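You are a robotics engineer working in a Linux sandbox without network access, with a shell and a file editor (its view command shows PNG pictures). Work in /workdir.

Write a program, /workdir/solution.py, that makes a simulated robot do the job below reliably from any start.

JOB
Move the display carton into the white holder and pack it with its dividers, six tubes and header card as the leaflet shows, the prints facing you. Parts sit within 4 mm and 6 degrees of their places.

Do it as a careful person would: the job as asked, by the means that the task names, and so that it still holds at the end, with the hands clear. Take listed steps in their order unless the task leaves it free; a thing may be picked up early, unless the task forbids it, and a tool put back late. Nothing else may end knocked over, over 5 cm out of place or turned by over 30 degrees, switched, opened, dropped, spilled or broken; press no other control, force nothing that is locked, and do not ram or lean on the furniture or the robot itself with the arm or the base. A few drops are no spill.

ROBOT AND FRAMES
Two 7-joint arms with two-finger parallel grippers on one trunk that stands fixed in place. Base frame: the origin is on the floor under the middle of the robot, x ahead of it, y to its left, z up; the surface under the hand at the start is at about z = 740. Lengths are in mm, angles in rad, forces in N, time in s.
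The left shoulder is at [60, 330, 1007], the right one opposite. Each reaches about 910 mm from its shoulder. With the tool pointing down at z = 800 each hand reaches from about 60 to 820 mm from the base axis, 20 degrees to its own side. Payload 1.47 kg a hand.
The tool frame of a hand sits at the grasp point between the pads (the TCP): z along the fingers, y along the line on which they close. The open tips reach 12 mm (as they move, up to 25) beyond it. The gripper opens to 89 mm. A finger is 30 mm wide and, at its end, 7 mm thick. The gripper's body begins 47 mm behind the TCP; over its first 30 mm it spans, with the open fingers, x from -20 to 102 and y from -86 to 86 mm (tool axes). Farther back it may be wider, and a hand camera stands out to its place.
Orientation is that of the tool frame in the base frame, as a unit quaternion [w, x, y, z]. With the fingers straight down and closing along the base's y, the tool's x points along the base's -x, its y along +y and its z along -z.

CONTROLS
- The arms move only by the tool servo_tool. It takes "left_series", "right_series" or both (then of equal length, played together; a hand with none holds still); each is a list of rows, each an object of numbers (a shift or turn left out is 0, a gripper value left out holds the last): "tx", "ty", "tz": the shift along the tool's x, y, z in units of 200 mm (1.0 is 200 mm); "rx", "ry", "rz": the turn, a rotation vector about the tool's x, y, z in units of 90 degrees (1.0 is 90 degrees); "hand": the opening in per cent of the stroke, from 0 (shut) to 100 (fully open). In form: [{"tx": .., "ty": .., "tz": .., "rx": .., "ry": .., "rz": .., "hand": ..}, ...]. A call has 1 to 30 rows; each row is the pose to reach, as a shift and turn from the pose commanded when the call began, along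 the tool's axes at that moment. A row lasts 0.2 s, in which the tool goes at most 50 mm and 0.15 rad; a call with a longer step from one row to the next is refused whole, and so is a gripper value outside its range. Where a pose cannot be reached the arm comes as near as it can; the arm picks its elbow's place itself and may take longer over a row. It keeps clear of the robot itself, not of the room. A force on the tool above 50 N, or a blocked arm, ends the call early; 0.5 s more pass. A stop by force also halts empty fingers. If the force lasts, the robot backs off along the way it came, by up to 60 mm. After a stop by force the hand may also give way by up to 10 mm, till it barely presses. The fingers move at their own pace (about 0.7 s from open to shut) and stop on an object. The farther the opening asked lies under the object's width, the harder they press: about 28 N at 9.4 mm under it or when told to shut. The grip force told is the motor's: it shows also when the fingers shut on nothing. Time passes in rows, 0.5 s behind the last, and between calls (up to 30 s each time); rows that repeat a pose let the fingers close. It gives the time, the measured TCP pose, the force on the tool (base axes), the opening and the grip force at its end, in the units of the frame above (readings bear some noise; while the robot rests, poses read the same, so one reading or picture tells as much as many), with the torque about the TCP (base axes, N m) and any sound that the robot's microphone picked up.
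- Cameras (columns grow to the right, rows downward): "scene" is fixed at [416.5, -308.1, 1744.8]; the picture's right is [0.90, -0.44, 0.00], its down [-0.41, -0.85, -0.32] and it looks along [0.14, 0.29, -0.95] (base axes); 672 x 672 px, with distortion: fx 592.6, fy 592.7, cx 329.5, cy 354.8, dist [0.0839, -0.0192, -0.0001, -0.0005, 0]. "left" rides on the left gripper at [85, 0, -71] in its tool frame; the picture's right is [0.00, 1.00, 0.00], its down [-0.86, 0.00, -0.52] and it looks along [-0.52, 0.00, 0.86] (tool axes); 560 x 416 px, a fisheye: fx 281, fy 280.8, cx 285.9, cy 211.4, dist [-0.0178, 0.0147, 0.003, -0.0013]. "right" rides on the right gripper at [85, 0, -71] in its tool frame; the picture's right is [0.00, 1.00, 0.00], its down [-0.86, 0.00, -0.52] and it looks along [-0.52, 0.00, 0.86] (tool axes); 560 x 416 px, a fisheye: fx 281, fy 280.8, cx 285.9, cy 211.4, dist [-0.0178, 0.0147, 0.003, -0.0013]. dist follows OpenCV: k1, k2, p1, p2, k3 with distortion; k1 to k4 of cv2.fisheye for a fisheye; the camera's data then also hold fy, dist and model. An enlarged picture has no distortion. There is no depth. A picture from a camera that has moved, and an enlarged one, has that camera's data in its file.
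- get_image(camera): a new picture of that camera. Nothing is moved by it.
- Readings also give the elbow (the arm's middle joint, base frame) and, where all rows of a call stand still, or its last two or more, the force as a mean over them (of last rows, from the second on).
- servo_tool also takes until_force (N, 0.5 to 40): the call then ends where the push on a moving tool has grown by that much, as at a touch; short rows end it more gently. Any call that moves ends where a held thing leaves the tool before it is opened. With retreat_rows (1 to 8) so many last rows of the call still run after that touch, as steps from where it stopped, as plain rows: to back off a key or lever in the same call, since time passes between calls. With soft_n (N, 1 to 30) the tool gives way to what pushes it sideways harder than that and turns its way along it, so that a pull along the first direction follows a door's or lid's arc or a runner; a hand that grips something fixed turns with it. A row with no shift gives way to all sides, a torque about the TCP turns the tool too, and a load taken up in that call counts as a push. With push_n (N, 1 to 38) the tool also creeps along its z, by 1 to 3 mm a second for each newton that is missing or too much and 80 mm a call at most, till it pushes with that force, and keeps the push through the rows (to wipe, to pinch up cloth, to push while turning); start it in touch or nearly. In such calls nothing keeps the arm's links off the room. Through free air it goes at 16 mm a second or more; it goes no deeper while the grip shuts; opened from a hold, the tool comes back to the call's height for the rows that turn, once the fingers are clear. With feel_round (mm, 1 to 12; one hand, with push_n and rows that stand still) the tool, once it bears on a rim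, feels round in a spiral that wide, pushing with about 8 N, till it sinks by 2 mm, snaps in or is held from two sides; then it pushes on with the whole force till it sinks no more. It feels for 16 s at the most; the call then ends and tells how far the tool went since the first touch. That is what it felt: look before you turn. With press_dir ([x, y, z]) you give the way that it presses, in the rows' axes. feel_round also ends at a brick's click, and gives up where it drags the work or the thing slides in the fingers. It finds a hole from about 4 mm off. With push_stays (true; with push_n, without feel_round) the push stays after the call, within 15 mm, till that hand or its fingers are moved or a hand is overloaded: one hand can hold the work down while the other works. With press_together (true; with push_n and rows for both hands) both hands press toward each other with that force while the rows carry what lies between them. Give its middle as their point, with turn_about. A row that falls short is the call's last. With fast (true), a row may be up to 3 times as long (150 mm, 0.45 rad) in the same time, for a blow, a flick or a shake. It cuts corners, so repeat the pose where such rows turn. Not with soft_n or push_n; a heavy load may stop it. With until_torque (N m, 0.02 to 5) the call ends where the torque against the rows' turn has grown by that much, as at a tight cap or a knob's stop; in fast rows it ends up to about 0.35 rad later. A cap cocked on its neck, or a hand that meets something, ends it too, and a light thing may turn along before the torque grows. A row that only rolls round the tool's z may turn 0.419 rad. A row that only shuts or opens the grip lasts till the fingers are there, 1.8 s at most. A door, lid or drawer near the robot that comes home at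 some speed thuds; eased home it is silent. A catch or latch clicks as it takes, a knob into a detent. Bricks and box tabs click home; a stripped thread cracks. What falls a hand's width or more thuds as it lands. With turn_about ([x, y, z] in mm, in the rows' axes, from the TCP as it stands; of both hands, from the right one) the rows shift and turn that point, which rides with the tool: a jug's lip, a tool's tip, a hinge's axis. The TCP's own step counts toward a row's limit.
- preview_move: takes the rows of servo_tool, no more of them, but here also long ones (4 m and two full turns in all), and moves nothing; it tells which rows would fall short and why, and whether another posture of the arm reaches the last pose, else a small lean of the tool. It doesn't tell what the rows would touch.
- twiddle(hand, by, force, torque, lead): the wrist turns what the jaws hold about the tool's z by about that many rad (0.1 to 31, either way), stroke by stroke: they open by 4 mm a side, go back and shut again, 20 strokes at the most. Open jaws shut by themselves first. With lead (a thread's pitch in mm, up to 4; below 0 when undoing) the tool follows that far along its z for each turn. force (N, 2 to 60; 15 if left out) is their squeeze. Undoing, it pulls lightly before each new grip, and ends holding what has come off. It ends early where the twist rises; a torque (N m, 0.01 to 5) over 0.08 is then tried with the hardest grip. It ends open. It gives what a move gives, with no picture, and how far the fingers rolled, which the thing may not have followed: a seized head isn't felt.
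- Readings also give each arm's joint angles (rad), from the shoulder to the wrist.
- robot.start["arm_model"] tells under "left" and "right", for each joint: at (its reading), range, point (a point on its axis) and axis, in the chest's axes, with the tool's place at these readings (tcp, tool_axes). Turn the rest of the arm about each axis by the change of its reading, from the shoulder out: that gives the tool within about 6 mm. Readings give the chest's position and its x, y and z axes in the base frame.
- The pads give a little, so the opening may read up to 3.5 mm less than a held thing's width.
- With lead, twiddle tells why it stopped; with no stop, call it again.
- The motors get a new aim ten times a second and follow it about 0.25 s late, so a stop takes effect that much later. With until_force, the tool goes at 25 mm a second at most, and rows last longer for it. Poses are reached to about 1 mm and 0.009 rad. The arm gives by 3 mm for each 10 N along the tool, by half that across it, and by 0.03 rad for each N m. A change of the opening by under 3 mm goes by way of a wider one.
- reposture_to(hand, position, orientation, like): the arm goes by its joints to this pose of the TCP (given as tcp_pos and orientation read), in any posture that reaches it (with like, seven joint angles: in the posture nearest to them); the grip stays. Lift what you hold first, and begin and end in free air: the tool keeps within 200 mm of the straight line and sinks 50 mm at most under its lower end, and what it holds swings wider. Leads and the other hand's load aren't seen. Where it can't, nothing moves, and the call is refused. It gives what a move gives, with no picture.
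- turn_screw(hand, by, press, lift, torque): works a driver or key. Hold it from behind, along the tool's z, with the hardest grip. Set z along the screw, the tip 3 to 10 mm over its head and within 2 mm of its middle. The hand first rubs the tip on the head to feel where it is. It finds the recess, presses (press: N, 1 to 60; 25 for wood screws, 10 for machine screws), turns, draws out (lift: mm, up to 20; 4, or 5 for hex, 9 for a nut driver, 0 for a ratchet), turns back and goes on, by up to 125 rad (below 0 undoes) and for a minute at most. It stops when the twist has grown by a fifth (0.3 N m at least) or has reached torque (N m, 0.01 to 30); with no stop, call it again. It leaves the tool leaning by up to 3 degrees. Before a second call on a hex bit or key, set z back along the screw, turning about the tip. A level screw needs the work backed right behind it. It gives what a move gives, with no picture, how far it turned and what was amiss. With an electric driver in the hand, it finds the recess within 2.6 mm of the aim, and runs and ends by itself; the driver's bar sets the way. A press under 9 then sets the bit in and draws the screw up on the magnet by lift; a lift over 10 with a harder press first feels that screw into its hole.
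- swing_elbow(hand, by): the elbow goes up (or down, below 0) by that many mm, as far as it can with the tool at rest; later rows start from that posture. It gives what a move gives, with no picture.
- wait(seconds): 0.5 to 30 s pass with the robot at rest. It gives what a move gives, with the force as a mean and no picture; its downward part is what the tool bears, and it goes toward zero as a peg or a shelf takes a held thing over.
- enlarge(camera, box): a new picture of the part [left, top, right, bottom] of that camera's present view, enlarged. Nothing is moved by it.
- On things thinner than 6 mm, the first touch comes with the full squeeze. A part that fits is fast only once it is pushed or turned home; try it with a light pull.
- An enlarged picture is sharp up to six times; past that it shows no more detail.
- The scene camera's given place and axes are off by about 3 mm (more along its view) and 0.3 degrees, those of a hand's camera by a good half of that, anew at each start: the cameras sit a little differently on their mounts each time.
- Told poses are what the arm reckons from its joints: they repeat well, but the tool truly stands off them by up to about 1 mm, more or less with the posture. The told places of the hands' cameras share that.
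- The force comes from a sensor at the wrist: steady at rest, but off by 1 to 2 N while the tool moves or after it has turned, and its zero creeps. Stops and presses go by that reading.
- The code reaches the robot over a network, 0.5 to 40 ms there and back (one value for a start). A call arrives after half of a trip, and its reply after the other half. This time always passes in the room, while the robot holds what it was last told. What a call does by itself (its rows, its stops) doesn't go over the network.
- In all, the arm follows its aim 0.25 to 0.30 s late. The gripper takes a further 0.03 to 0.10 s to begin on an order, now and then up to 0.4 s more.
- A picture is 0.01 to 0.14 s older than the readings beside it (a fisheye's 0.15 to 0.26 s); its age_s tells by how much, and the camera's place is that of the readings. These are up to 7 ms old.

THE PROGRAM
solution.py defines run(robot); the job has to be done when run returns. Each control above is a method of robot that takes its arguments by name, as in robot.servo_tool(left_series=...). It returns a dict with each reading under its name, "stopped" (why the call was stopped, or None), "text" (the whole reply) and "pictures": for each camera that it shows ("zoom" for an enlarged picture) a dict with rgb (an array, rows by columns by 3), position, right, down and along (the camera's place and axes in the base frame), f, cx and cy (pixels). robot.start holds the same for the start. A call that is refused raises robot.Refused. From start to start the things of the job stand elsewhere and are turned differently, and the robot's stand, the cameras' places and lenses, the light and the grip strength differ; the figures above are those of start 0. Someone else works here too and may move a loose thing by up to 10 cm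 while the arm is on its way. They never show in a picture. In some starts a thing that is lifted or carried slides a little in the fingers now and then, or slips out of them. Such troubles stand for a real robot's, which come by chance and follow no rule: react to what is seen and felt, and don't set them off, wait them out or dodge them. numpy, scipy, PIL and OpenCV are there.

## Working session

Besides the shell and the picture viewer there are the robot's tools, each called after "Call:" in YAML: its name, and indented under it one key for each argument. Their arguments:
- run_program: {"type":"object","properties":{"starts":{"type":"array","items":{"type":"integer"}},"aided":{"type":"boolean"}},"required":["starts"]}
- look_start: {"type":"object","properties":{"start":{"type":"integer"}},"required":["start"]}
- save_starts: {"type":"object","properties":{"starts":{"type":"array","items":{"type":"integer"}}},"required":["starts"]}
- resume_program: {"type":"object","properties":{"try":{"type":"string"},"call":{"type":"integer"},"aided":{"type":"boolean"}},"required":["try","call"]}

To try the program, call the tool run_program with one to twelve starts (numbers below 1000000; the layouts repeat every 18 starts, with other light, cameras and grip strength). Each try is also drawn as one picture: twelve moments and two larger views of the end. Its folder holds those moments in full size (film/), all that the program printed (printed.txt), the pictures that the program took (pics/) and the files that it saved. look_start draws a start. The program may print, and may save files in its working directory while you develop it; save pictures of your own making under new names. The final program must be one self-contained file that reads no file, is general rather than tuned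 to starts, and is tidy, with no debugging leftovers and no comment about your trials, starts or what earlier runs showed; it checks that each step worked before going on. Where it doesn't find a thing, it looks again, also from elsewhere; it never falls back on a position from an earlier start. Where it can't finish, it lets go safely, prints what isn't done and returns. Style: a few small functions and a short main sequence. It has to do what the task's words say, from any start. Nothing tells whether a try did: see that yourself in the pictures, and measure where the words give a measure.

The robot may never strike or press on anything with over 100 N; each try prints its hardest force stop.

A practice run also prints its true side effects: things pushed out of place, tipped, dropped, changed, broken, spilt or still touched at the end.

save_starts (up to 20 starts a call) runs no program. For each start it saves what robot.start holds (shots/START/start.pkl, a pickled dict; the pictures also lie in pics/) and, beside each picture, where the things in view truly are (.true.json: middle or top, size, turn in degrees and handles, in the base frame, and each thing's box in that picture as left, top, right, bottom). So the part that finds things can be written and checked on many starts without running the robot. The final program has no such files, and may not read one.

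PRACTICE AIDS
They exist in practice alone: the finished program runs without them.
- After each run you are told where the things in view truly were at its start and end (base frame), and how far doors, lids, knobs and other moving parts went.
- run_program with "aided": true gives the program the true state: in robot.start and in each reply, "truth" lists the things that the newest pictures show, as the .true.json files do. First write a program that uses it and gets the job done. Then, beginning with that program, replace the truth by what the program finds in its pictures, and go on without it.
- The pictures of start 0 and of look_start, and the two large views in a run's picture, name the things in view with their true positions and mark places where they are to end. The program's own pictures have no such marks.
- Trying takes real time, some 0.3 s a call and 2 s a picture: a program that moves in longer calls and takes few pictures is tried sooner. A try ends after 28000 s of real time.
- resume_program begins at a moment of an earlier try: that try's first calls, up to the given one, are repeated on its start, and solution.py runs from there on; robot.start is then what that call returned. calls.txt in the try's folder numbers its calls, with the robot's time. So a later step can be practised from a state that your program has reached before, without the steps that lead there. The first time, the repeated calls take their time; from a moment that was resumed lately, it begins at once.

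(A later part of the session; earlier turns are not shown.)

```bash
cd /workdir; cat src/p2_vision.py
```

```text
# ---------------------------------------------------------------- seeing

# Mean and spread of log brightness, log red/green and log blue/green, against the bench's.
TONES = [
    (GREY, (-0.05, 0, 0), (0.14, 0.018, 0.02)),
    (WHITE, (0.36, 0.015, -0.025), (0.1, 0.02, 0.025)),
    (BLACK, (-1.6, 0.01, 0), (0.4, 0.05, 0.05)),
    (BROWN, (-0.55, 0.31, -0.44), (0.4, 0.09, 0.12)),
    (BROWN, (-1.9, 0.4, -0.33), (0.25, 0.11, 0.14)),
    (CREAM, (0.17, 0.07, -0.16), (0.2, 0.035, 0.045)),
    (PINK, (0.05, 0.26, -0.02), (0.22, 0.08, 0.035)),
    (RED, (-0.63, 0.7, 0.01), (0.3, 0.2, 0.07)),
    (MINT, (0.04, -0.13, -0.17), (0.22, 0.045, 0.045)),
    (GREEN, (-0.76, -0.4, -0.27), (0.3, 0.17, 0.08)),
]
TO_TONE = np.float32([[1 / 3, 1 / 3, 1 / 3], [1, -1, 0], [0, -1, 1]])


def tones(rgb):
    return cv2.transform(np.log(cv2.GaussianBlur(rgb.astype(np.float32), (0, 0), 0.7) + 12), TO_TONE)


def saturated(tone):
    """A tone as it shows in a picture whose values end at 255."""
    return TO_TONE @ np.minimum(inv(TO_TONE) @ tone, np.log(255 + 12))


class View(Body):
    """A hand camera's picture. Its pose is the tool's; `mount` is the camera's error on the hand."""

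    def __init__(self, picture, tool, mount, grey, robot_bodies):
        super().__init__(None, tool, "view")
        axes = [picture[axis] for axis in ("right", "down", "along")]
        self.on_tool = frame(LENS, axes @ tool[:3, :3])
        self.mount, self.robot_bodies = mount, robot_bodies
        self.rgb = picture["rgb"]
        self.last = np.array(self.rgb.shape[1::-1]) - 1
        self.focal = np.array([picture["f"], picture.get("fy", picture["f"])])
        self.centre = np.array([picture["cx"], picture["cy"]])
        self.bend = picture["dist"] if picture.get("model") == "fisheye" else None
        self.grey = self.bench_tone() if grey is None else grey

    @property
    def camera(self):
        return self.pose @ self.mount.pose @ self.on_tool

    @property
    def eye(self):
        return self.camera[:3, 3]

    def radius_at(self, angle):
        if self.bend is None:
            return np.tan(np.minimum(angle, 1.5))
        return angle * np.polyval([*self.bend[::-1], 1], angle * angle)

    def project(self, points):
        seen = carried(inv(self.camera), points)
        off = np.hypot(seen[..., :1], seen[..., 1:2]) + 1e-9
        radius = self.radius_at(np.arctan2(off, seen[..., 2:]))
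        return self.centre + self.focal * seen[..., :2] * (radius / off)

    def inside(self, pixels):
        ok = ((pixels > 2) & (pixels < self.last - 2)).all(-1)
        return ok if self.bend is None else ok & (norm(pixels - self.centre, axis=-1) < 285)

    def nearest(self, pixels):
        return np.moveaxis(np.clip(pixels + 0.5, 0, self.last).astype(int), -1, 0)

    def bench_tone(self):
        """The commonest grey of the bench's top."""
        pixels = self.project(box(range(300, 860, 10), range(-600, 600, 10), [BENCH_TOP]))
        column, row = self.nearest(pixels[self.inside(pixels)])
        greys = tones(self.rgb)[row, column]
        greys = greys[(greys[:, 0] > 4) & (norm(greys[:, 1:], axis=1) < 0.3)]
        tone = np.median(greys, 0)
        for _ in range(5):
            tone = greys[norm((greys - tone) / (0.25, 0.06, 0.06), axis=1) < 1].mean(0)
        return tone

    @cached_property
    def membership(self):
        """For each colour, how likely each pixel is to show it."""
        tone = tones(self.rgb)
        odds = np.zeros((PAPER + 1, *tone.shape[:2]), np.float32)
        for colour, mean, spread in TONES:
            off = (tone - np.float32(saturated(self.grey + mean))) / np.float32(spread)
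            odds[colour] += (1 + (off ** 2).sum(2) / 8) ** -5.5 / np.prod(spread)
        shares = odds / (odds.sum(0) + 0.5)
        shares[PAPER] = shares[WHITE] + shares[BROWN:].sum(0)
        shares[PLAIN] = shares[GREY] + shares[WHITE] + shares[BLACK]
        return shares

    def render(self, solids):
        """For each pixel: range, normal and number of the solid that it should show,
        and how well it does."""
        height, width = self.rgb.shape[:2]
        grid = np.dstack(np.meshgrid(np.arange(width), np.arange(height)))
        flat = (grid[::2, ::2].reshape(-1, 2) + 0.5 - self.centre) / self.focal
        angles = np.linspace(0, 1.45, 400)
        angle = np.interp(norm(flat, axis=1), self.radius_at(angles), angles)
        rays = np.c_[unit(flat) * np.sin(angle)[:, None], np.cos(angle)] @ self.camera[:3, :3].T
        index = (grid[..., 1] // 2) * ((width + 1) // 2) + grid[..., 0] // 2
        depth, normal, solid = (array[index] for array in solids.cast(self.eye, rays))
        expected = np.take_along_axis(self.membership, solids.colours[solid][None], 0)[0]
        return depth * self.inside(grid), normal, solid, expected

    def stray_edges(self, known, scale):
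        """For each direction: how much each pixel suggests an edge that is not a known one."""
        light = self.rgb.max(2) * np.exp(7.3 - self.grey[0])
        fine, coarse = (np.array([cv2.Sobel(cv2.GaussianBlur(light, (0, 0), blur), -1, *order)
                                  for order in ((1, 0), (0, 1))]) for blur in (1.1, 3.5))
        known = cv2.distanceTransform(np.uint8(~known), cv2.DIST_L2, 3) < 1 + 1.3 * scale
        stray = (cv2.Canny(*np.int16(fine), 130, 260, None, True) > 0) & ~known
        stray &= norm(fine, axis=0) > 1.2 * norm(coarse, axis=0) + 90
        heading = np.arctan2(fine[0], -fine[1])
        gaps = [cv2.distanceTransform(np.uint8(~(stray & (abs(np.sin(heading - aim)) < 0.3))),
                                      cv2.DIST_L2, 3) for aim in np.arange(8) * np.pi / 8]
        nearness = 1 / (1 + np.array(gaps) / (2.5 * scale))
        return (nearness - nearness.mean(0) - 0.08) * ~known

    def evidence(self, others, focus):
        """How much better each colour explains each pixel than the others do, their range,
        and the edges that they leave unexplained."""
        solids = Solids(others + self.robot_bodies)
        depth, normal, solid, expected = self.render(solids)
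        gain = self.membership - expected
        gain[ANY], gain[PLAIN] = 0, np.minimum(gain[PLAIN], 0)
        scale = self.focal[0] / norm(focus - self.eye)
        look = np.dstack([normal, solids.colours[solid], depth * scale / 25]).astype(np.float32)
        known = cv2.morphologyEx(look, cv2.MORPH_GRADIENT, np.ones((2, 2))).max(2) > 0.5
        return gain, depth, self.stray_edges(known, scale)

    def match_edges(self, body, others, reach):
        """The body's visible edge points, and where the picture has an edge within reach of each.
        From afar only the edges between two colours count."""
        points, directions = body.shape.edges
        placed, directions = carried(body.pose, points), directions @ body.pose[:3, :3].T
        sight = placed - self.eye
        distance, aside = norm(sight, axis=1), 0.03 * unit(np.cross(sight, directions))
        solids = Solids([body] + others + [b for b in self.robot_bodies if b is not body])
        depth, normal, solid = zip(*[solids.cast(self.eye, unit(sight + s * aside))
                                     for s in (1, -1)])
        colour = solids.colours[np.array(solid)]
        creased = (abs(depth[0] - depth[1]) > 3) | ((normal[0] * normal[1]).sum(1) < 0.6)
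        distinct = (colour[0] != colour[1]) | (creased & (reach <= 5))
        distinct &= (colour[0] != BLACK) | (colour[1] != BLACK)
        distinct &= (colour[0] != ANY) & (colour[1] != ANY)
        pixels = self.project(placed)
        along = unit(self.project(placed + directions) - pixels)
        keep = (distinct & (np.maximum(*depth) > distance - 0.5) & self.inside(pixels)
                & (np.minimum(*depth) > distance - 8))
        points, pixels, along = points[keep], pixels[keep], along[keep]
        across, scale = along[:, ::-1] * (-1, 1), self.focal[0] / np.median(distance)
        shift, strength = self.steepest(pixels, along, across, colour[:, keep], max(2, reach * scale))
        return Match(self, body, points, pixels + shift[:, None] * across, across, strength, scale)

    def colour_change(self, lines, colours):
        """How well each place on the lines shows the change from the second colour to the first."""
        column, row = self.nearest(lines)
        lead = (self.membership[colours[0][:, None], row, column]
                - self.membership[colours[1][:, None], row, column])
        change = np.clip(0.15 + lead[:, 8:] - lead[:, :-8], 0.03, 1)
        return np.where((colours[0] == colours[1])[:, None], 1, change)

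    def steepest(self, pixels, along, across, colours, reach):
        if not len(pixels):
            return np.zeros(0), np.zeros(0)
        smooth = cv2.GaussianBlur(self.rgb.astype(np.float32), (0, 0), 0.8)
        offsets = np.arange(-np.ceil(reach) - 2, np.ceil(reach) + 2.1, 0.5)
        lines = pixels[:, None] + offsets[:, None] * across[:, None]
        profile = sum(cv2.remap(smooth, np.float32(lines + k * along[:, None]), None,
                                cv2.INTER_LINEAR, borderMode=cv2.BORDER_REPLICATE)
                      for k in (-1.5, 0, 1.5)) / 3
        slope = norm(profile[:, 4:-2] - profile[:, 2:-4], axis=2)
        before, here, after, offsets = slope[:, :-2], slope[:, 1:-1], slope[:, 2:], offsets[4:-4]
        change = self.colour_change(lines, colours)
        merit = ((here >= before) & (here > after)) * np.sqrt(here) * change
        merit *= np.exp(-(offsets / reach) ** 2)
        best = np.arange(len(pixels)), merit.argmax(1)
        shift = 0.25 * (before - after)[best] / np.minimum((before - 2 * here + after)[best], -1e-6)
        strength = np.clip((here[best] - 3) / 10, 0, 1) * (merit[best] > 0) * np.sqrt(change[best])
        return offsets[best[1]] + np.clip(shift, -0.5, 0.5), strength


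class Match(namedtuple("Match", "view body points targets across strength scale")):
    def misses(self):
        """How far (px) the body's edge points lie from the edges that were found for them."""
        pixels = self.view.project(carried(self.body.pose, self.points))
        return ((pixels - self.targets) * self.across).sum(1)


def fit_edges(bodies, views, others, free, reach=2.5):
    """Shifts and turns all in `free` ({body: spread}) till the bodies' edges
    meet those in the views. Returns the share of the first body's edge points that then do."""
    starts, steps = [item.pose for item in free], np.zeros(6 * len(free))

    def misses(steps):
        for (item, spread), start, step in zip(free.items(), starts, steps.reshape(-1, 6)):
            item.pose = nudged(start, step * spread, item.pivot)
        return np.hstack([match.misses() for match in matches])

    for window in np.geomspace(reach, 0.8, 4 if reach < 8 else 6):
        matches = [view.match_edges(body, [b for b in others + bodies if b is not body], window)
                   for view in views for body in bodies]
        strength = np.hstack([match.strength for match in matches])
        tolerance = np.hstack([np.full(len(m.points), max(0.4, window * m.scale / 4))
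                               for m in matches])
        miss, change = misses(steps), np.zeros(len(steps))
        slopes = np.transpose([(misses(steps + 0.01 * e) - miss) / 0.01 for e in np.eye(len(steps))])
        for _ in range(8):
            weight = 0.3 * strength / (1 + ((miss + slopes @ change) / tolerance) ** 2)
            weighted = slopes.T * weight
            change = -np.linalg.solve(weighted @ slopes + np.eye(len(steps)), weighted @ miss + steps)
        steps = steps + change
        miss = misses(steps)
    first = np.hstack([np.full(len(m.points), m.body is bodies[0]) for m in matches])
    return np.sum((abs(miss) < 2 * tolerance) & (strength > 0) & first) / (first.sum() + 10)


def agreement(bodies, views):
    """For each body: how well its pixels show its colours (0 to 1), and how much of it is seen."""
    total = np.zeros((2, len(bodies)))
    for view in views:
        solids = Solids(bodies + view.robot_bodies)
        depth, _, solid, expected = view.render(solids)
        seen = (depth > 0) & (solid >= 0)
        owner = np.searchsorted(solids.firsts, solid[seen], "right") - 1
        area = (depth[seen] / view.focal[0]) ** 2
        total += [np.bincount(owner, w, len(solids.bodies))[:len(bodies)]
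                  for w in (area * expected[seen], area)]
    return {body: (good / (area + 20), area) for body, good, area in zip(bodies, *total)}


def colour_scores(shape, poses, views, evidence, count):
    """For each pose: the colour evidence summed over the shape's image."""
    points, normals, colours = (array[:count] for array in shape.surface)
    placed, score = carried(poses, points), 0
    facing = normals @ np.swapaxes(poses[:, :3, :3], 1, 2)
    for view, (gain, depth, _) in zip(views, evidence):
        sight = view.eye - placed
        distance = np.sqrt(np.einsum("nmc,nmc->nm", sight, sight))
        column, row = view.nearest(view.project(placed))
        weight = np.einsum("nmc,nmc->nm", sight, facing).clip(0) / distance / count
        weight *= np.minimum(distance.mean() / distance, 1.25) ** 2 * (distance < depth[row, column] + 4)
        score = score + (weight * gain[colours, row, column]).sum(1)
    return score


def edge_scores(shape, poses, views, evidence, count):
    """For each pose: how well the shape's edges lie on those that nothing else explains."""
    pick = np.linspace(0, len(shape.edges[0]) - 1, count).astype(int)
    points, directions = (array[pick] for array in shape.edges)
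    placed, ahead, score = carried(poses, points), carried(poses, points + directions), 0
    for view, (_, depth, stray) in zip(views, evidence):
        pixels = view.project(placed)
        along, (column, row) = view.project(ahead) - pixels, view.nearest(pixels)
        heading = np.rint(np.arctan2(along[..., 1], along[..., 0]) * 8 / np.pi).astype(int) % 8
        visible = norm(placed - view.eye, axis=2) < depth[row, column] + 2
        score = score + (stray[heading, row, column] * visible).mean(1)
    return score


def search(body, starts, spread, views, others, by_edges):
    """Moves the body to the pose, bred from `starts`, that suits the views best."""
    def scores(count):
        score = colour_scores(body.shape, poses, views, evidence, count)
        return score + (by_edges and EW * edge_scores(body.shape, poses, views, evidence, count // 2))

    poses = np.array(starts)
    evidence = [view.evidence(others, poses[:, :3, 3].mean(0)) for view in views]
    rounds = [(60, 200, 1), (100, 80, 0.7), (200, 40, 0.5), (300, 16, 0.3), (600, 8, 0.18),
              (1200, 4, 0.1), (1600, 2, 0.06)]
    for count, keep, share in rounds:
        best = poses[np.argsort(-scores(count))]
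        cells = np.round(np.c_[carried(best, body.pivot[None])[:, 0] / (spread[0] * share),
                               best[:, :3, 2]])
        best = best[np.sort(np.unique(cells, axis=0, return_index=True)[1])[:keep]]
        parents = best[np.arange(150000 // count) % len(best)]
        steps = RANDOM.normal(size=(len(parents), 6)) * spread * share
        poses = np.vstack([best, nudged(parents, steps * (RANDOM.random(steps.shape) < 0.7),
                                        body.pivot)])
    body.pose = poses[scores(2500).argmax()]
EW = 1.0
```

```bash
cd /workdir; cat src/p3_arm.py src/p4_plan.py
```

```text
# ---------------------------------------------------------------- the arms

class Mishap(Exception):
    """A step did not go as planned."""


class Refusal(Mishap):
    """The robot did not take a call, and nothing has moved."""


def limb(*joints):
    """A solid round some (point, radius) pairs."""
    ball = unit(np.vstack([box(*[(-1, 1)] * 3), np.eye(3), -np.eye(3)]))
    return Shape((ANY, [np.vstack([point + radius * ball for point, radius in joints])]))


class Arm:
    """One arm with its gripper and camera."""

    def __init__(self, robot, side, readings):
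        self.robot, self.side, self.readings = robot, side, readings
        self.sign = 1 if side == "left" else -1
        model = robot.start["arm_model"][side]
        chest = frame(robot.start["chest position"], robot.start["chest axes"])
        self.rest, self.limits = np.array(model["at"]), np.transpose(model["range"])
        self.points = carried(chest, np.array(model["point"]))
        self.axes = unit(model["axis"] @ chest[:3, :3].T)
        self.tool_at_rest = chest @ frame(model["tcp"], model["tool_axes"])
        low, high = carried(self.tool_at_rest, np.array([(0, 0, -205), (0, 0, -265)]))
        self.forearm = limb((self.points[3], 68), (self.points[5], 58))
        self.wrist = limb((self.points[5], 58), (low, 52), (high, 52))
        self.mount, self.error, self.grey = Body(None, np.eye(4)), np.eye(4), None
        self.commanded = self.tool
        self.lens = View(robot.start["pictures"][side], self.tool, self.mount, None, [])

    @property
    def tool(self):
        w, x, y, z = self.readings[f"{self.side}_orientation"]
        return self.error @ frame(self.readings[f"{self.side}_tcp_pos"],
                                  Rotation.from_quat([x, y, z, w]).as_matrix().T)

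    def set_right(self, tool):
        """Takes this for the tool's true pose, till the arm next swings."""
        change = tool @ inv(self.tool)
        self.error, self.commanded = change @ self.error, change @ self.commanded

    @property
    def joints(self):
        return np.array(self.readings[f"{self.side}_joint angles"])

    @property
    def gap(self):
        return max(0, self.readings[f"{self.side}_finger_gap"])

    @property
    def squeezes(self):
        return self.readings[f"{self.side}_grip_force"] > 8

    @property
    def holds(self):
        return self.squeezes and self.gap > 0.8

    def links(self, joints):
        """How far each link stands from its place in the arm's model."""
        steps = np.tile(np.eye(4), (7, 1, 1))
        steps[:, :3, :3] = Rotation.from_rotvec(self.axes * (joints - self.rest)[:, None]).as_matrix()
        steps[:, :3, 3] = self.points - np.einsum("kij,kj->ki", steps[:, :3, :3], self.points)
        return np.array(list(accumulate(steps, np.matmul)))

    def tool_at(self, joints):
        return self.links(joints)[-1] @ self.tool_at_rest

    def solve(self, target, guess=None):
        """Joints that put the tool there, elbow up and with room to spare; None where there are none."""
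        wrist = target[:3, 3] - 247 * target[:3, 2] - self.points[0]
        if norm(wrist) > 725 or wrist[0] < 150:
            return None
        if guess is None:
            guess = np.array([-self.sign * np.arctan2(wrist[1], wrist[0]), 0.2, 0, 1.4, 0, 1.2, 0])
            x, y, _ = target[:3, 0] @ self.tool_at(guess)[:3, :3]
            guess[6] = -self.sign * np.arctan2(y, x)
            joints = self.converge(target, guess)
            joints[6] = (joints[6] + np.pi) % (2 * np.pi) - np.pi
        else:
            joints = self.converge(target, guess.copy())
        within = (joints > self.limits[0] + 0.12) & (joints < self.limits[1] - 0.12)
        return joints if within.all() and joints[3] > 0.58 and joints[5] > 0.2 else None

    def converge(self, target, joints):
        free = [0, 1, 3, 4, 5, 6]
        for _ in range(30):
            links = self.links(joints)
            tool = links[-1] @ self.tool_at_rest
            error = np.r_[target[:3, 3] - tool[:3, 3], 300 * turn_between(tool, target)]
            if abs(error).max() < 0.3:
                return joints
            axes = np.einsum("kij,kj->ki", links[:, :3, :3], self.axes)
            levers = tool[:3, 3] - carried(links, self.points[:, None])[:, 0]
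            slopes = np.hstack([np.cross(axes, levers), 300 * axes])[free]
            step = np.linalg.solve(slopes @ slopes.T + 100 * np.eye(6), slopes @ error)
            joints[free] += step * min(1, 0.4 / abs(step).max())
        return joints * np.nan

    def bodies(self, joints=None, gap=None, tool=None):
        """Gripper, forearm and wrist: as they stand, or as they would at these joints."""
        if joints is None:
            joints, gap, tool = self.joints, self.gap, self.tool
        links = self.links(joints)
        tool = links[-1] @ self.tool_at_rest if tool is None else tool
        return [Body(gripper_shape(round(gap)), tool), Body(self.forearm, links[3]),
                Body(self.wrist, links[5])]

    def climb(self, joints, height):
        """Waypoints up to that height: straight up as far as the arm reaches, then by the shoulder."""
        rungs = [joints]
        for _ in range(8):
            tool = self.tool_at(rungs[-1])
            step = min(55, height - tool[2, 3])
            if step > 10:
                straight = self.solve(lifted(tool, step), rungs[-1])
                rungs.append(rungs[-1] - np.eye(7)[1] * step / 600 if straight is None else straight)
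        return rungs[:2] + rungs[2:][-1:]

    def route(self, end, obstacles, load):
        """The lowest way to these joints that keeps the arm and its load well off the obstacles."""
        def gaps_at(joints):
            moving = self.bodies(joints, self.gap)
            moving += [Body(load.shape, moving[0].pose @ inv(self.tool) @ load.pose)] if load else []
            return solids.gaps(Solids(moving))

        solids, routes = Solids(obstacles), []
        lowest = Solids([load or self.bodies()[0]]).packed[0][:, 2].min()
        over_tubes = BENCH_TOP + 140 + self.tool[2, 3] - lowest
        needed = np.where(gaps_at(self.joints) > 3, 2, -np.inf)
        near = distance(self.tool, self.tool_at(end))[0] < 60
        for height in [0] * int(near) + list(np.arange(over_tubes, 1200, 50)):
            corners = self.climb(self.joints, height) + self.climb(end, height)[::-1]
            gaps = []
            for a, b in zip(corners, corners[1:]):
                count = int(norm((b - a) * (700, 700, 500, 500, 300, 300, 130)) / 18) + 1
                gaps += [gaps_at(joints) for joints in np.linspace(a, b, count + 1)[1:]]
            crowding = np.sum(np.maximum(0, 30 - np.min(gaps, 1)) ** 2) + 1e6 * (gaps < needed).any()
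            routes.append((crowding + 30 * len(routes), corners))
            if min(cost for cost, _ in routes) < 30 * len(routes):
                break
        cost, corners = min(routes, key=lambda route: route[0])
        if cost > 1e6:
            raise Mishap("no clear way")
        return corners

    def call(self, control, **arguments):
        try:
            reply = getattr(self.robot, control)(**arguments)
        except self.robot.Refused as refusal:
            raise Refusal(str(refusal)) from refusal
        self.readings.update(reply)
        return reply

    def drive(self, target, control, **arguments):
        """A call that moves the tool. Only a touch that was asked for may stop it."""
        stopped = self.call(control, **arguments)["stopped"]
        self.commanded = self.tool if stopped or distance(self.tool, target)[0] > 8 else target
        if stopped and "until_force" not in arguments:
            raise Mishap(stopped)

    def travel(self, target, obstacles, load=None):
        """Goes through free air to a tool pose."""
        end = self.solve(target)
        if end is None:
            raise Mishap("out of reach")
        if abs(end - self.joints).max() < 0.06 and norm((target - self.tool)[:3, 3]) < 3:
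            return
        corners = self.route(end, obstacles, load)
        stops = [joints for a, b in zip(corners, corners[1:])
                 for joints in np.linspace(a, b, int(abs(b - a)[:6].max() / 0.9) + 2)[1:]]
        for joints in stops:
            self.swing(joints, target if joints is stops[-1] else self.tool_at(joints))

    def swing(self, joints, tool):
        """Goes by its joints to a posture; where that is refused, by short straight legs."""
        self.set_right(inv(self.error) @ self.tool)
        x, y, z, w = Rotation.from_matrix(tool[:3, :3]).as_quat().tolist()
        try:
            self.drive(tool, "reposture_to", hand=self.side, position=tool[:3, 3].tolist(),
                       orientation=[w, x, y, z], like=joints.tolist())
        except Refusal:
            for between in np.linspace(self.joints, joints, 5)[1:-1]:
                self.slide(self.tool_at(between))
            self.slide(tool)

    def slide(self, target, step=20, touch=None):
        """Goes straight to a tool pose, by `step` mm a row; with `touch` (N), till it meets something."""
        change = inv(self.commanded) @ target
        shift, turn = change[:3, 3], turn_between(np.eye(4), change)
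        count = min(30, int(max(norm(shift) / step, norm(turn) / 0.06)) + 1)
        rows = np.outer(np.arange(1, count + 1) / count, np.r_[shift / 200, turn * 2 / np.pi])
        rows = [dict(zip(("tx", "ty", "tz", "rx", "ry", "rz"), row)) for row in rows.tolist()]
        self.drive(target, "servo_tool", **{f"{self.side}_series": rows},
                   **({"until_force": touch} if touch else {}))

    def open_to(self, gap):
        if abs(gap - self.gap) > 3 or gap == 0:
            rows = [{"hand": min(100, gap / 0.888)}] * 2
            self.drive(self.commanded, "servo_tool", **{f"{self.side}_series": rows})

    def look(self, robot_bodies, focus=None, radius=0):
        """A wide view, or an enlarged one round a point; None if the camera does not face it."""
        if focus is None:
            picture = self.call("get_image", camera=self.side)["pictures"][self.side]
        else:
            self.lens.pose = self.tool
            middle = self.lens.project(focus)[0]
            if not self.lens.inside(middle):
                return None
            half = np.clip(self.lens.focal[0] * radius / norm(focus - self.lens.eye), 40, 170)
            middle = np.clip(middle, half, self.lens.last - half)
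            corners = np.r_[middle - half, middle + half].astype(int).tolist()
            picture = self.call("enlarge", camera=self.side, box=corners)["pictures"]["zoom"]
        view = View(picture, self.tool, self.mount, self.grey, robot_bodies)
        self.grey = view.grey
        return view

    def station(self, eye, focus, upside_down):
        """The tool pose that puts the camera at `eye`, looking at `focus` (y counts to its own side)."""
        eye, focus = (np.array([x, self.sign * y - 50, z]) for x, y, z in (eye, focus))
        sight = unit(focus - eye)
        bearing, slant = np.degrees([np.arctan2(sight[1], sight[0]), np.arccos(-sight[2])])
        turn = (pose(rx=180, rz=bearing + 180) @ pose(ry=31.2 - slant) if upside_down
                else pose(rx=180, rz=bearing) @ pose(ry=31.2 + slant))
        return pose(eye) @ turn @ pose(-LENS)


# ---------------------------------------------------------------- grips and plans

# A grip: the tool's poses in the part's frame, the fingers' gaps, how far the hand stays off
# before and after, and how much deeper it may go if nothing stops it.
Grip = namedtuple("Grip", "cost taken held width opening rise extra")
# One arm's taking or leaving of a part at a place, with the tubes that are in the way of it.
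Step = namedtuple("Step", "cost arm grip place rise blockers")
HOVER, PASSING_COST = 76, 250
ACROSS_WIDTH = [pose(ry=side) for side in (90, -90)]
ACROSS_HEIGHT = [pose(rx=90, rz=side) for side in (90, -90)]
ALL_ROUND = [pose(ry=90, rz=turn) for turn in range(0, 360, 10)]
MEETINGS = [pose((400, y, BENCH_TOP + height), rz=turn)
            for height in (130, 220) for turn in (0, 25, -25) for y in (0, 130, -130)]


class Plan(namedtuple("Plan", "cost part take leave")):
    """Where the two steps are those of different arms, the part is passed from hand to hand."""

    @property
    def blockers(self):
        return self.take.blockers + self.leave.blockers


def by_cost(entry):
    return entry[0]


def signed(*values):
    return sorted({sign * value for value in values for sign in (1, -1)})


def seating_grips(points, width, depth, openings, leans, rolls=(0,), rise=HOVER):
    """Grips from above on a part's faces, with the fingertips `depth` beyond one of the points.
    A roll only serves the taking: once it is free, the part settles flat between the pads."""
    grips = []
    for point, opening, lean, roll, flip in product(points, openings, leans, rolls, (0, 180)):
        above = pose(point, rx=180, rz=90 + flip)
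        back = backed(pose(ry=lean), fingertip(width) - depth)
        cost = 0.02 * lean ** 2 + 0.3 * roll ** 2 + 0.2 * (abs(point[1]) - abs(points[0][1]))
        grips.append(Grip(cost, above @ pose(rx=roll) @ back, above @ back, width, opening, rise, 0))
    return grips


def lifting_grips(points, ways, width, depth, opening, cost=0):
    """Grips that only serve to lift a part that lies; the fingers feel for what it lies on."""
    grips = []
    for point, way, lean, flip in product(points, ways, signed(0, 15, 30, 45), (0, 180)):
        corner = backed(pose(point) @ way, 15 * abs(np.sin(np.radians(lean))) - depth)
        tool = backed(corner @ pose(ry=lean) @ pose(rz=flip), fingertip(width))
        grips.append(Grip(cost + 0.03 * lean ** 2, tool, backed(tool, -10), width, opening, HOVER, 10))
    return grips


def pinching_grips(ys, zs, width):
    """Grips on a fallen card's faces, all round its rim; ys and zs mark a frame just inside that."""
    grips = []
    for y, z, heading, roll, flip in product(ys, zs, range(0, 360, 30), signed(0, 20, 40, 55), (0, 180)):
        ahead = pose((0, y, z), rx=heading)
        _, *outside = carried(ahead, np.array([0, 0, -15]))[0]
        if not (ys[0] - 6 < outside[0] < ys[-1] + 6 and zs[0] - 6 < outside[1] < zs[-1] + 6):
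            taken, held = (backed(ahead @ pose(rx=angle, rz=90 + flip), fingertip(width) - 5)
                           for angle in (roll, 0))
            grips.append(Grip(20 + 0.05 * roll ** 2, taken, held, width, 12 + abs(roll) // 4, HOVER, 0))
    return grips


SEATING = {
    "carton": seating_grips([(42.4, y, 46) for y in (0, 30, -30)], 10, 8, [36], signed(0, 12, 24, 36)),
    "long": seating_grips([(0, 0, 41)], 3, 7, [11], signed(0, 10, 20, 30), signed(0, 3, 6, 9)),
    "short": seating_grips([(0, y, 42.5) for y in (21, -21)], 3, 5.5, [14], signed(0, 8, 16, 24)),
    "header": seating_grips([(0, y, 161) for y in (0, 40, -40)], 2, 8, [20], signed(0, 15, 30, 45),
                            signed(0, 4, 8, 12, 16), rise=36),
    "tube": seating_grips([(0, 0, 104)], 10, 14, [36, 28], signed(0, 10, 20, 30, 40)),
}
LIFTING = {
    "carton": [],
    "long": lifting_grips([(0, y, 24) for y in signed(35, 55, 75)], ACROSS_HEIGHT, 48, -3, 58)
    + pinching_grips(signed(0, 38, 55, 71), (6, 24, 42), 3),
    "short": lifting_grips([(0, 0, z) for z in (8, 24, 40)], ACROSS_WIDTH, 77, -3, 87, cost=20)
    + lifting_grips([(0, y, 24) for y in signed(15, 32)], ACROSS_HEIGHT, 48, -3, 58)
    + pinching_grips(signed(16, 32), (6, 24, 42), 3),
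    "header": pinching_grips(signed(0, 32, 64), (6, 45, 85, 125, 164), 2),
    "tube": lifting_grips([(0, 0, 10)], ALL_ROUND, 31, 1, 46)
    + lifting_grips([(0, 0, 40), (0, 0, 64)], ACROSS_WIDTH, 38, 0, 60, cost=30),
}


def kind(part):
    return "tube" if part.name.endswith("tube") else part.name.split()[0]


def has_room(grip, tool, solids):
    """A quick first test: the hand points down, and its fingers meet nothing."""
    return tool[2, 2] < -0.35 and solids.gaps(
        Solids([Body(gripper_shape(grip.opening), tool)])).min() > 1.2


def rate(arm, grip, part, tool, ends, solids, movable=()):
    """What it costs to go straight between the tool pose at a part and each of `ends`,
    and the movable things in the way of that."""
    joints = arm.solve(tool)
    postures = [None if joints is None else arm.solve(end, joints) for end in ends]
    if any(posture is None for posture in postures):
        return np.inf, []
    bodies = arm.bodies(joints, grip.opening, tool)
    sweeps = [[Body(body.shape, pose(share * (end - tool)[:3, 3]) @ body.pose)
               for body in bodies for share in (0, 0.5, 1)] for end in ends]
    gaps = solids.gaps(Solids(sum(sweeps, [Body(gripper_shape(grip.width), tool)])))
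    own = Solids([part]).gaps(Solids(sweeps[0]))[0]
    if min(own, *(gap for body, gap in zip(solids.bodies, gaps) if body not in movable)) < 1.2:
        return np.inf, []
    blockers = [body for body, gap in zip(solids.bodies, gaps) if gap < 5 and body in movable]
    crowding = np.sum(np.maximum(0, 14 - np.maximum(0, np.r_[gaps, own])) ** 2)
    strain = (120 * max(0, 1.1 - postures[-1][3]) ** 2 + 2 * abs(joints[6])
              + 0.06 * max(0, -arm.sign * tool[1, 3]))
    return 0.3 * crowding + strain + 200 * len(blockers), blockers


def meeting(giving, taking, part, obstacles):
    """A pose in the air at which one step's hand can pass the part to the other's, or None."""
    first, second = giving.grip.held, taking.grip.taken
    grippers = [Solids([Body(gripper_shape(step.grip.opening), tool)])
                for step, tool in ((giving, first), (taking, second))]
    if grippers[0].gaps(grippers[1])[0] < 6 or first[:3, 2] @ second[:3, 2] < -0.75:
        return None
    down, across = unit(first[:3, 2] + second[:3, 2]), unit(first[:3, 2] - second[:3, 2])
    across *= giving.arm.sign
    between = frame((first + second)[:3, 3] / 2, [np.cross(across, down), -across, -down])
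    solids = Solids(obstacles)
    for spot in MEETINGS:
        placed = Body(part.shape, spot @ inv(between))
        hands = [(giving, placed.pose @ first), (taking, placed.pose @ second)]
        postures = [step.arm.solve(tool) for step, tool in hands]
        if any(posture is None for posture in postures):
            continue
        bodies = [step.arm.bodies(posture, step.grip.opening, tool)
                  for (step, tool), posture in zip(hands, postures)]
        if Solids(bodies[0]).gaps(Solids(bodies[1])).min() < 6:
            return None
        if solids.gaps(Solids(sum(bodies, [placed]))).min() > 40 and all(
                rate(step.arm, step.grip, placed, tool, [backed(tool, HOVER)], Solids(other))[0] < np.inf
                for (step, tool), other in zip(hands, bodies[::-1])):
            return placed.pose
    return None
```

```bash
cd /workdir; sed -n 1,330p src/p5_job.py
```

```text
# ---------------------------------------------------------------- the job

Seat = namedtuple("Seat", "name pose")
TUBES = ("cream tube", "green tube", "pink tube")
SEATS = [Seat("carton", pose((0, 0, 6))), Seat("long divider", pose((-2, 0, 3))),
         *[Seat("short divider", pose((-2, y, 3), rz=90)) for y in (24.5, -24.5)],
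         *[Seat(name, pose((x, y, 3))) for x in (18.5, -22.5) for name, y in zip(TUBES, (49, 0, -49))],
         Seat("header card", pose((42.2, 0, 3)))]
ATTEMPTS = 14
BACKDROP = ("parcel", "parcel", "leaflet")
FIXTURES = (*BACKDROP, "tray", "holder", "rack")
FLOORS = {"holder": 0, "carton": 0, "tray": 14}  # what things rest on, and how deep its sockets are
INVENTORY = (*FIXTURES, "carton", "header card", "long divider", "short divider", "short divider",
             *TUBES[::-1] * 2)
RACK_SLOTS = {"header card": [pose((52, 0, 6), ry=1)], "long divider": [pose((0, 0, 6))],
              "short divider": [pose((-52, y, 6)) for y in (46, -46)]}
UPRIGHT = [pose()]
LYING = [pose((0, 0, 16), ry=97.5) @ pose(rz=side) for side in (0, 180)]
FLAT = [pose((0, 0, 1.5), ry=side) for side in (90, -90)]
RESTS = {"carton": UPRIGHT, "long": FLAT, "short": FLAT, "header": FLAT, "tube": UPRIGHT * 2 + LYING}

# Camera stations: eye, focus, and whether the camera is behind the hand.
OVERHEAD = (530, 250, 1280), (560, 250, 740), False
PERCH = (320, 400, 1150), (560, 130, 740), True
ELSEWHERE = [((620, 480, 1120), (600, 200, 740), True), ((700, 170, 1130), (600, 110, 740), True)]

# A guess: starting poses, the ways in which they may be off, and how widely to search round them.
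Guess = namedtuple("Guess", "starts play spread")
FREE, LEVEL = np.ones(6), np.array([1, 1, 0.01, 0.01, 0.01, 0.6])
RESTING = np.array([1, 1, 0.5, 0.5, 0.5, 1.2])
VIEW_PLAY = np.array([1.2, 1.2, 1.2, 0.15, 0.15, 0.15])


def upright(thing):
    return thing.pose[2, 2] > 0.96


def strewn(rests, xs, ys, turn, count):
    steps = RANDOM.uniform([xs[0], ys[0], BENCH_TOP, 0, 0, -turn],
                           [xs[1], ys[1], BENCH_TOP, 0, 0, turn], (count, 6))
    return nudged(np.array(rests)[np.arange(count) % len(rests)], steps, np.zeros(3))


def tumbled(thing, count):
    """Poses of any turn near a thing's present one."""
    steps = np.c_[RANDOM.normal(size=(count, 3)) * 30 + (0, 0, 20),
                  np.degrees(Rotation.from_quat(RANDOM.normal(size=(count, 4))).as_rotvec())]
    return nudged(thing.pose, steps, thing.pivot)


def slipped(part, tool, count):
    """Poses that a part may take by sliding and pivoting between the pads of a tool."""
    shifts = RANDOM.normal(size=(count, 3)) * (8, 0, 8) @ tool[:3, :3].T
    shifts[:, 2] -= RANDOM.exponential(12, count)
    steps = np.c_[shifts, np.outer(RANDOM.normal(size=count) * 20, tool[:3, 1])]
    return nudged(part.pose, steps, (inv(part.pose) @ tool)[:3, 3])


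def twins(thing):
    """The poses in which a thing looks much as it does in its present one."""
    turns = {"carton": [(0, 0, 180)], "header": [(0, 0, 180), (0, 180, 0), (180, 0, 0)]}
    if thing.name in FIXTURES + TUBES or (upright(thing) and thing.name != "carton"):
        return []
    return [thing.pose @ nudged(np.eye(4), np.r_[0, 0, 0, turn], thing.pivot)
            for turn in turns.get(kind(thing), [(0, 180, 0)])]


class Job:
    """What is known of the things on the bench, and the steps that move them."""

    def __init__(self, robot):
        readings = dict(robot.start)
        self.arms = [Arm(robot, side, readings) for side in ("left", "right")]
        self.things, self.packed, self.tried, self.in_hand = [], {}, Counter(), None
        self.perched = {arm: arm.bodies(arm.solve(arm.station(*PERCH)), 88) for arm in self.arms}

    @property
    def holder(self):
        return self.named("holder")[0]

    @property
    def rack(self):
        return self.named("rack")[0]

    def named(self, name):
        return [thing for thing in self.things if thing.name == name]

    def others(self, *these):
        return [thing for thing in self.things if thing not in these]

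    def loose(self, *names):
        return [thing for thing in self.things if thing.name in names
                and thing not in self.packed.values()]

    def at_holder(self, part):
        return norm((part.middle - self.holder.middle)[:2]) < 120

    def free_slots(self, card):
        slots = [self.rack.pose @ slot for slot in RACK_SLOTS[card.name]]
        return [slot for slot in slots if all(distance(slot, other.pose)[0] > 40
                                              for other in self.named(card.name) if other is not card)]

    def partner(self, arm):
        return self.arms[arm is self.arms[0]]

    def travel(self, arm, target, load=None):
        arm.travel(target, [BENCH] + self.others(load) + self.partner(arm).bodies(), load)

    # ------------------------------------------------------------ looking

    def look(self, focus=None, radius=0):
        self.arms[0].call("wait", seconds=0.5)
        robot_bodies = [body for arm in self.arms for body in arm.bodies()]
        return [view for arm in self.arms if (view := arm.look(robot_bodies, focus, radius))]

    def look_from(self, station):
        for arm in sorted(self.arms, key=lambda arm: arm.tool[2, 3]):
            self.travel(arm, arm.station(*station))
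        return self.look()

    def calibrate_on_fingers(self, arm):
        arm.open_to(53)
        arm.call("wait", seconds=0.5)
        gripper = Body(gripper_shape(arm.gap), arm.tool)
        view = arm.look([gripper], carried(arm.tool, np.array([0, 0, 5]))[0], 55)
        fit_edges([gripper], [view], [], {arm.mount: np.array([2, 2, 2, 0.01, 0.01, 0.01])}, 4)

    def calibrate_on_fixtures(self, views):
        fixtures = self.named("holder") + self.named("rack")
        views = views + self.look(fixtures[0].middle, 200)
        free = {fixture: 3 * LEVEL for fixture in fixtures}
        free.update({arm.mount: np.repeat([0.05, 0.2], 3) for arm in self.arms})
        fit_edges(fixtures, views, self.others(*fixtures), free, 5)

    def fitted(self, thing, start, views, play):
        """Fits a thing by its edges from a starting pose, narrowly and then widely.
        Gives how well its edges and colours suit the views at best, and in which pose."""
        fits, others = [], self.others(thing)
        for reach, doubt in ((4, 0), (np.clip(thing.shape.radius / 5, 12, 20), 0.06)):
            thing.pose = start
            share = fit_edges([thing], views, others, {thing: 0.75 * reach * play}, reach)
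            fits.append((share + agreement([thing] + others, views)[thing][0] - doubt, thing.pose))
            if share > 0.85:
                break
        quality, thing.pose = max(fits, key=by_cost)
        return quality, thing.pose

    def settled(self, thing):
        """The nearest pose in which a thing rests squarely on what is under it."""
        floors = [BENCH] + [Body(body.shape, lifted(body.pose, -FLOORS[body.name]))
                            for body in self.others(thing) if body.name in FLOORS]
        depth = Solids(floors).cast(thing.middle + (0, 0, 10), np.array([[0, 0, -1.0]]))[0][0] - 10
        rest = max(RESTS[kind(thing)], key=lambda rest: rest[2, :3] @ thing.pose[2, :3])
        turn = thing.pose @ inv(rest)
        place = pose(rz=np.degrees(np.arctan2(turn[1, 0], turn[0, 0]))) @ rest
        return pose(thing.middle - np.r_[carried(place, thing.pivot)[0, :2], min(depth, 100)]) @ place

    def astray(self, thing):
        """Whether a pose lies in the bench, or among the things at its back, which can mimic a part."""
        back = max((parcel.middle[0] for parcel in self.named("parcel")), default=1000) - 92
        return thing.name not in BACKDROP and (
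            thing.middle[0] > back or Solids([thing]).packed[0][:, 2].min() < BENCH_TOP - 10)

    def locate(self, thing, views, guesses, decoys=(), least=1.0, enough=1.25):
        """Tries guesses till one suits the views well, and keeps the best. Tells whether it will do."""
        trials = []
        for rank, (starts, play, spread) in enumerate(guesses):
            if spread:
                search(thing, starts, spread * play, views, [*self.others(thing), *decoys], play is FREE)
                starts = [thing.pose]
            attempts = [(start, play) for start in starts]
            if play is RESTING:
                attempts = [(self.settled(thing), LEVEL), (thing.pose, FREE)]
            for start, play in attempts:
                fits = [self.fitted(thing, start, views, play)]
                fits += [self.fitted(thing, twin, views, play) for twin in twins(thing)]
                doubt = 0.1 * rank + 0.07 * (play is FREE) + self.astray(thing)
                trials += [(quality - doubt, place) for quality, place in fits]
            quality, thing.pose = max(trials, key=by_cost)
            if quality > enough:
                break
        return quality > (0.6 if thing.name in FIXTURES else least)

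    def confirm(self, thing, views, play=FREE):
        """Measures a thing that should be near its known pose."""
        return self.locate(thing, views, [Guess([thing.pose], play, 0), Guess([thing.pose], play, 10),
                                          Guess([thing.pose], FREE, 10)])

    def guesses(self, thing):
        """Where and how a thing may stand or lie, the likeliest first."""
        if thing.name in FIXTURES:
            xs = (820, 1050) if thing.name in BACKDROP else (400, 850)
            yield Guess(strewn(UPRIGHT, xs, (-750, 650), 20, 8000), LEVEL, 25)
            return
        if thing.name in RACK_SLOTS:
            yield Guess(self.free_slots(thing), LEVEL, 0)
        x, y = self.holder.pose[:2, 3]
        rests = FLAT if thing.name in RACK_SLOTS else RESTS[kind(thing)]
        yield Guess(strewn(rests, (x - 380, x + 260), (y - 620, y + 620), 180, 20000), RESTING, 20)
        yield Guess([thing.pose, *tumbled(thing, 20000)], FREE, 18)
        if self.packed:
            thing.pose = pose(self.packed[0].middle - thing.pivot)
            yield Guess(tumbled(thing, 30000), FREE, 12)

    def take_stock(self, views, names=INVENTORY):
        """Looks in the views for all that is not known. Tells whether nothing is missing now."""
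        for number, name in enumerate(names):
            decoys, enough = [], 1.25 if name in FIXTURES + TUBES else 1.45
            while len(self.named(name)) <= names[:number].count(name) and len(decoys) < 3:
                thing = Body(SHAPES[name], np.eye(4), name)
                found = self.locate(thing, views, self.guesses(thing), decoys, enough=enough)
                (self.things if found else decoys).append(thing)
        return all(len(self.named(name)) == names.count(name) for name in names)

    def forget_moved(self, views, least):
        """Forgets the loose things that the views do not show where they were."""
        seen = agreement(self.things, views)
        gone = [thing for thing in self.loose(*(seat.name for seat in SEATS))
                if seen[thing][1] > 1000 and seen[thing][0] < least]
        self.things = self.others(*gone)
        return gone

    def find_all(self, views, names=INVENTORY):
        """Takes stock, with more views from elsewhere as long as something is missing."""
        for station in ELSEWHERE:
            if self.take_stock(views, names):
                return True
            views += self.look_from(station)
        return self.take_stock(views, names)

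    def first_survey(self):
        views = self.look_from(OVERHEAD)
        for arm in self.arms:
            self.calibrate_on_fingers(arm)
            arm.open_to(88)
        views += self.look_from(PERCH)
        self.find_all(views, FIXTURES)
        if not (self.named("holder") and self.named("rack")):
            raise Mishap("the holder or the rack is not to be seen")
        self.find_all(views)
        self.calibrate_on_fixtures(views)
        for thing in self.others(*self.named("holder"), *self.named("rack")):
            play = RESTING if thing.name in (*TUBES, "carton") else LEVEL
            self.locate(thing, views, [Guess([thing.pose], play, 20 * (thing.name in FIXTURES))])

    def survey(self, doubted=None):
        """Finds all anew that has moved, and the loose things of the doubted name."""
        for arm in sorted(self.arms, key=lambda arm: arm.tool[2, 3]):
            self.travel(arm, arm.station(*OVERHEAD))
            arm.open_to(88)
        views = self.look() + self.views_at(self.holder, self.holder.middle)
        views += self.look_from(PERCH) + self.views_at(self.holder, self.holder.middle)
        self.forget_moved(views, 0.4)
        for thing in self.loose(doubted):
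            if not self.locate(thing, views, [Guess([thing.pose], LEVEL, 0)], least=1.45):
                self.things.remove(thing)
        self.find_all(views)

    def views_at(self, fixture, focus, radius=140):
        """Enlarged views, each set right by a fixture and by the carton, if that is in it."""
        views, carton = self.look(focus, radius), self.packed.get(0)
        for view in views:
            fit_edges([fixture], [view], self.others(fixture), {view: VIEW_PLAY}, 6)
        if carton and fixture is self.holder:
            before = carton.pose
            fit_edges([carton, fixture], views, self.others(carton, fixture),
                      {carton: LEVEL, **{view: VIEW_PLAY / 2 for view in views}})
            for inside in set(self.packed.values()) - {carton}:
                inside.pose = carton.pose @ inv(before) @ inside.pose
        for arm, view in product(self.arms, views):
            if view.mount is arm.mount:
                arm.set_right(view.pose)
        return views

    def views_of(self, part):
        if self.at_holder(part):
            return self.views_at(self.holder, (part.middle + self.holder.middle) / 2)
        if norm((part.middle - self.rack.middle)[:2]) < 100:
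            return self.views_at(self.rack, (part.middle + self.rack.middle) / 2, 130)
        return self.look(part.middle, part.shape.radius + 30)

    def measure(self, part):
        """Measures a part at rest in new, enlarged views. Tells whether it is near its known pose."""
        square = distance(part.pose, self.settled(part), part.pivot)[1] < 3
        return self.confirm(part, self.views_of(part), LEVEL if square else FREE)

    def measure_held(self, arm, part):
        """Measures how a part really lies in a hand. Tells whether it is seen."""
        part.pose = arm.tool @ self.in_hand
        views = self.views_of(part)
        if not arm.holds:
            raise Mishap(f"the {part.name} slipped out")
        part.pose = arm.tool @ self.in_hand
        seen = self.locate(part, views, [Guess([part.pose], FREE, 0),
                                         Guess(slipped(part, arm.tool, 5000), FREE, 4)])
        self.in_hand = inv(arm.tool) @ part.pose if seen else self.in_hand
        part.pose = arm.tool @ self.in_hand
        return seen

    # ------------------------------------------------------------ planning

    def seat_poses(self, number):
        """The poses in which a part sits right in that seat."""
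        seat, anchor = SEATS[number], self.packed[0] if number else self.holder
        turns = (0,) if seat.name in ("carton", "header card") else (0, 180)
        return [anchor.pose @ seat.pose @ pose(rz=turn) for turn in turns]

    def misfit(self, part, number):
        """How far a part is off that seat, as a share of the 4 mm and 6 degrees allowed."""
        return min(max(np.divide(distance(part.pose, place, part.pivot), (4, 6)))
                   for place in self.seat_poses(number))

    def free_spots(self, part):
        """(cost, pose) for a part that is to wait: in the rack, or on the bench before the holder."""
        if part.name in RACK_SLOTS:
            return [(0, slot @ pose(rz=turn)) for slot in self.free_slots(part) for turn in (0, 180)]
        solids, spots = Solids(self.others(part)), []
        for x, y in product(range(-280, -130, 35), range(-400, 401, 40)):
            place = pose(carried(self.holder.pose, np.array([x, y, 0]))[0])
            room = solids.gaps(Solids([Body(part.shape, place)])).min()
            away = distance(place, self.holder.pose)[0]
            if room > 50:
                spots.append((0.01 * max(0, 130 - room) ** 2 + 0.05 * away, place))
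        return [(cost, place @ pose(rz=turn)) for cost, place in sorted(spots, key=by_cost)[:3]
                for turn in range(0, 180, 45)]

    def steps(self, arm, part, grips, places=None, keep=()):
        """The ways, cheapest first, for an arm to take a part, or to leave it at one of (cost, pose)."""
```

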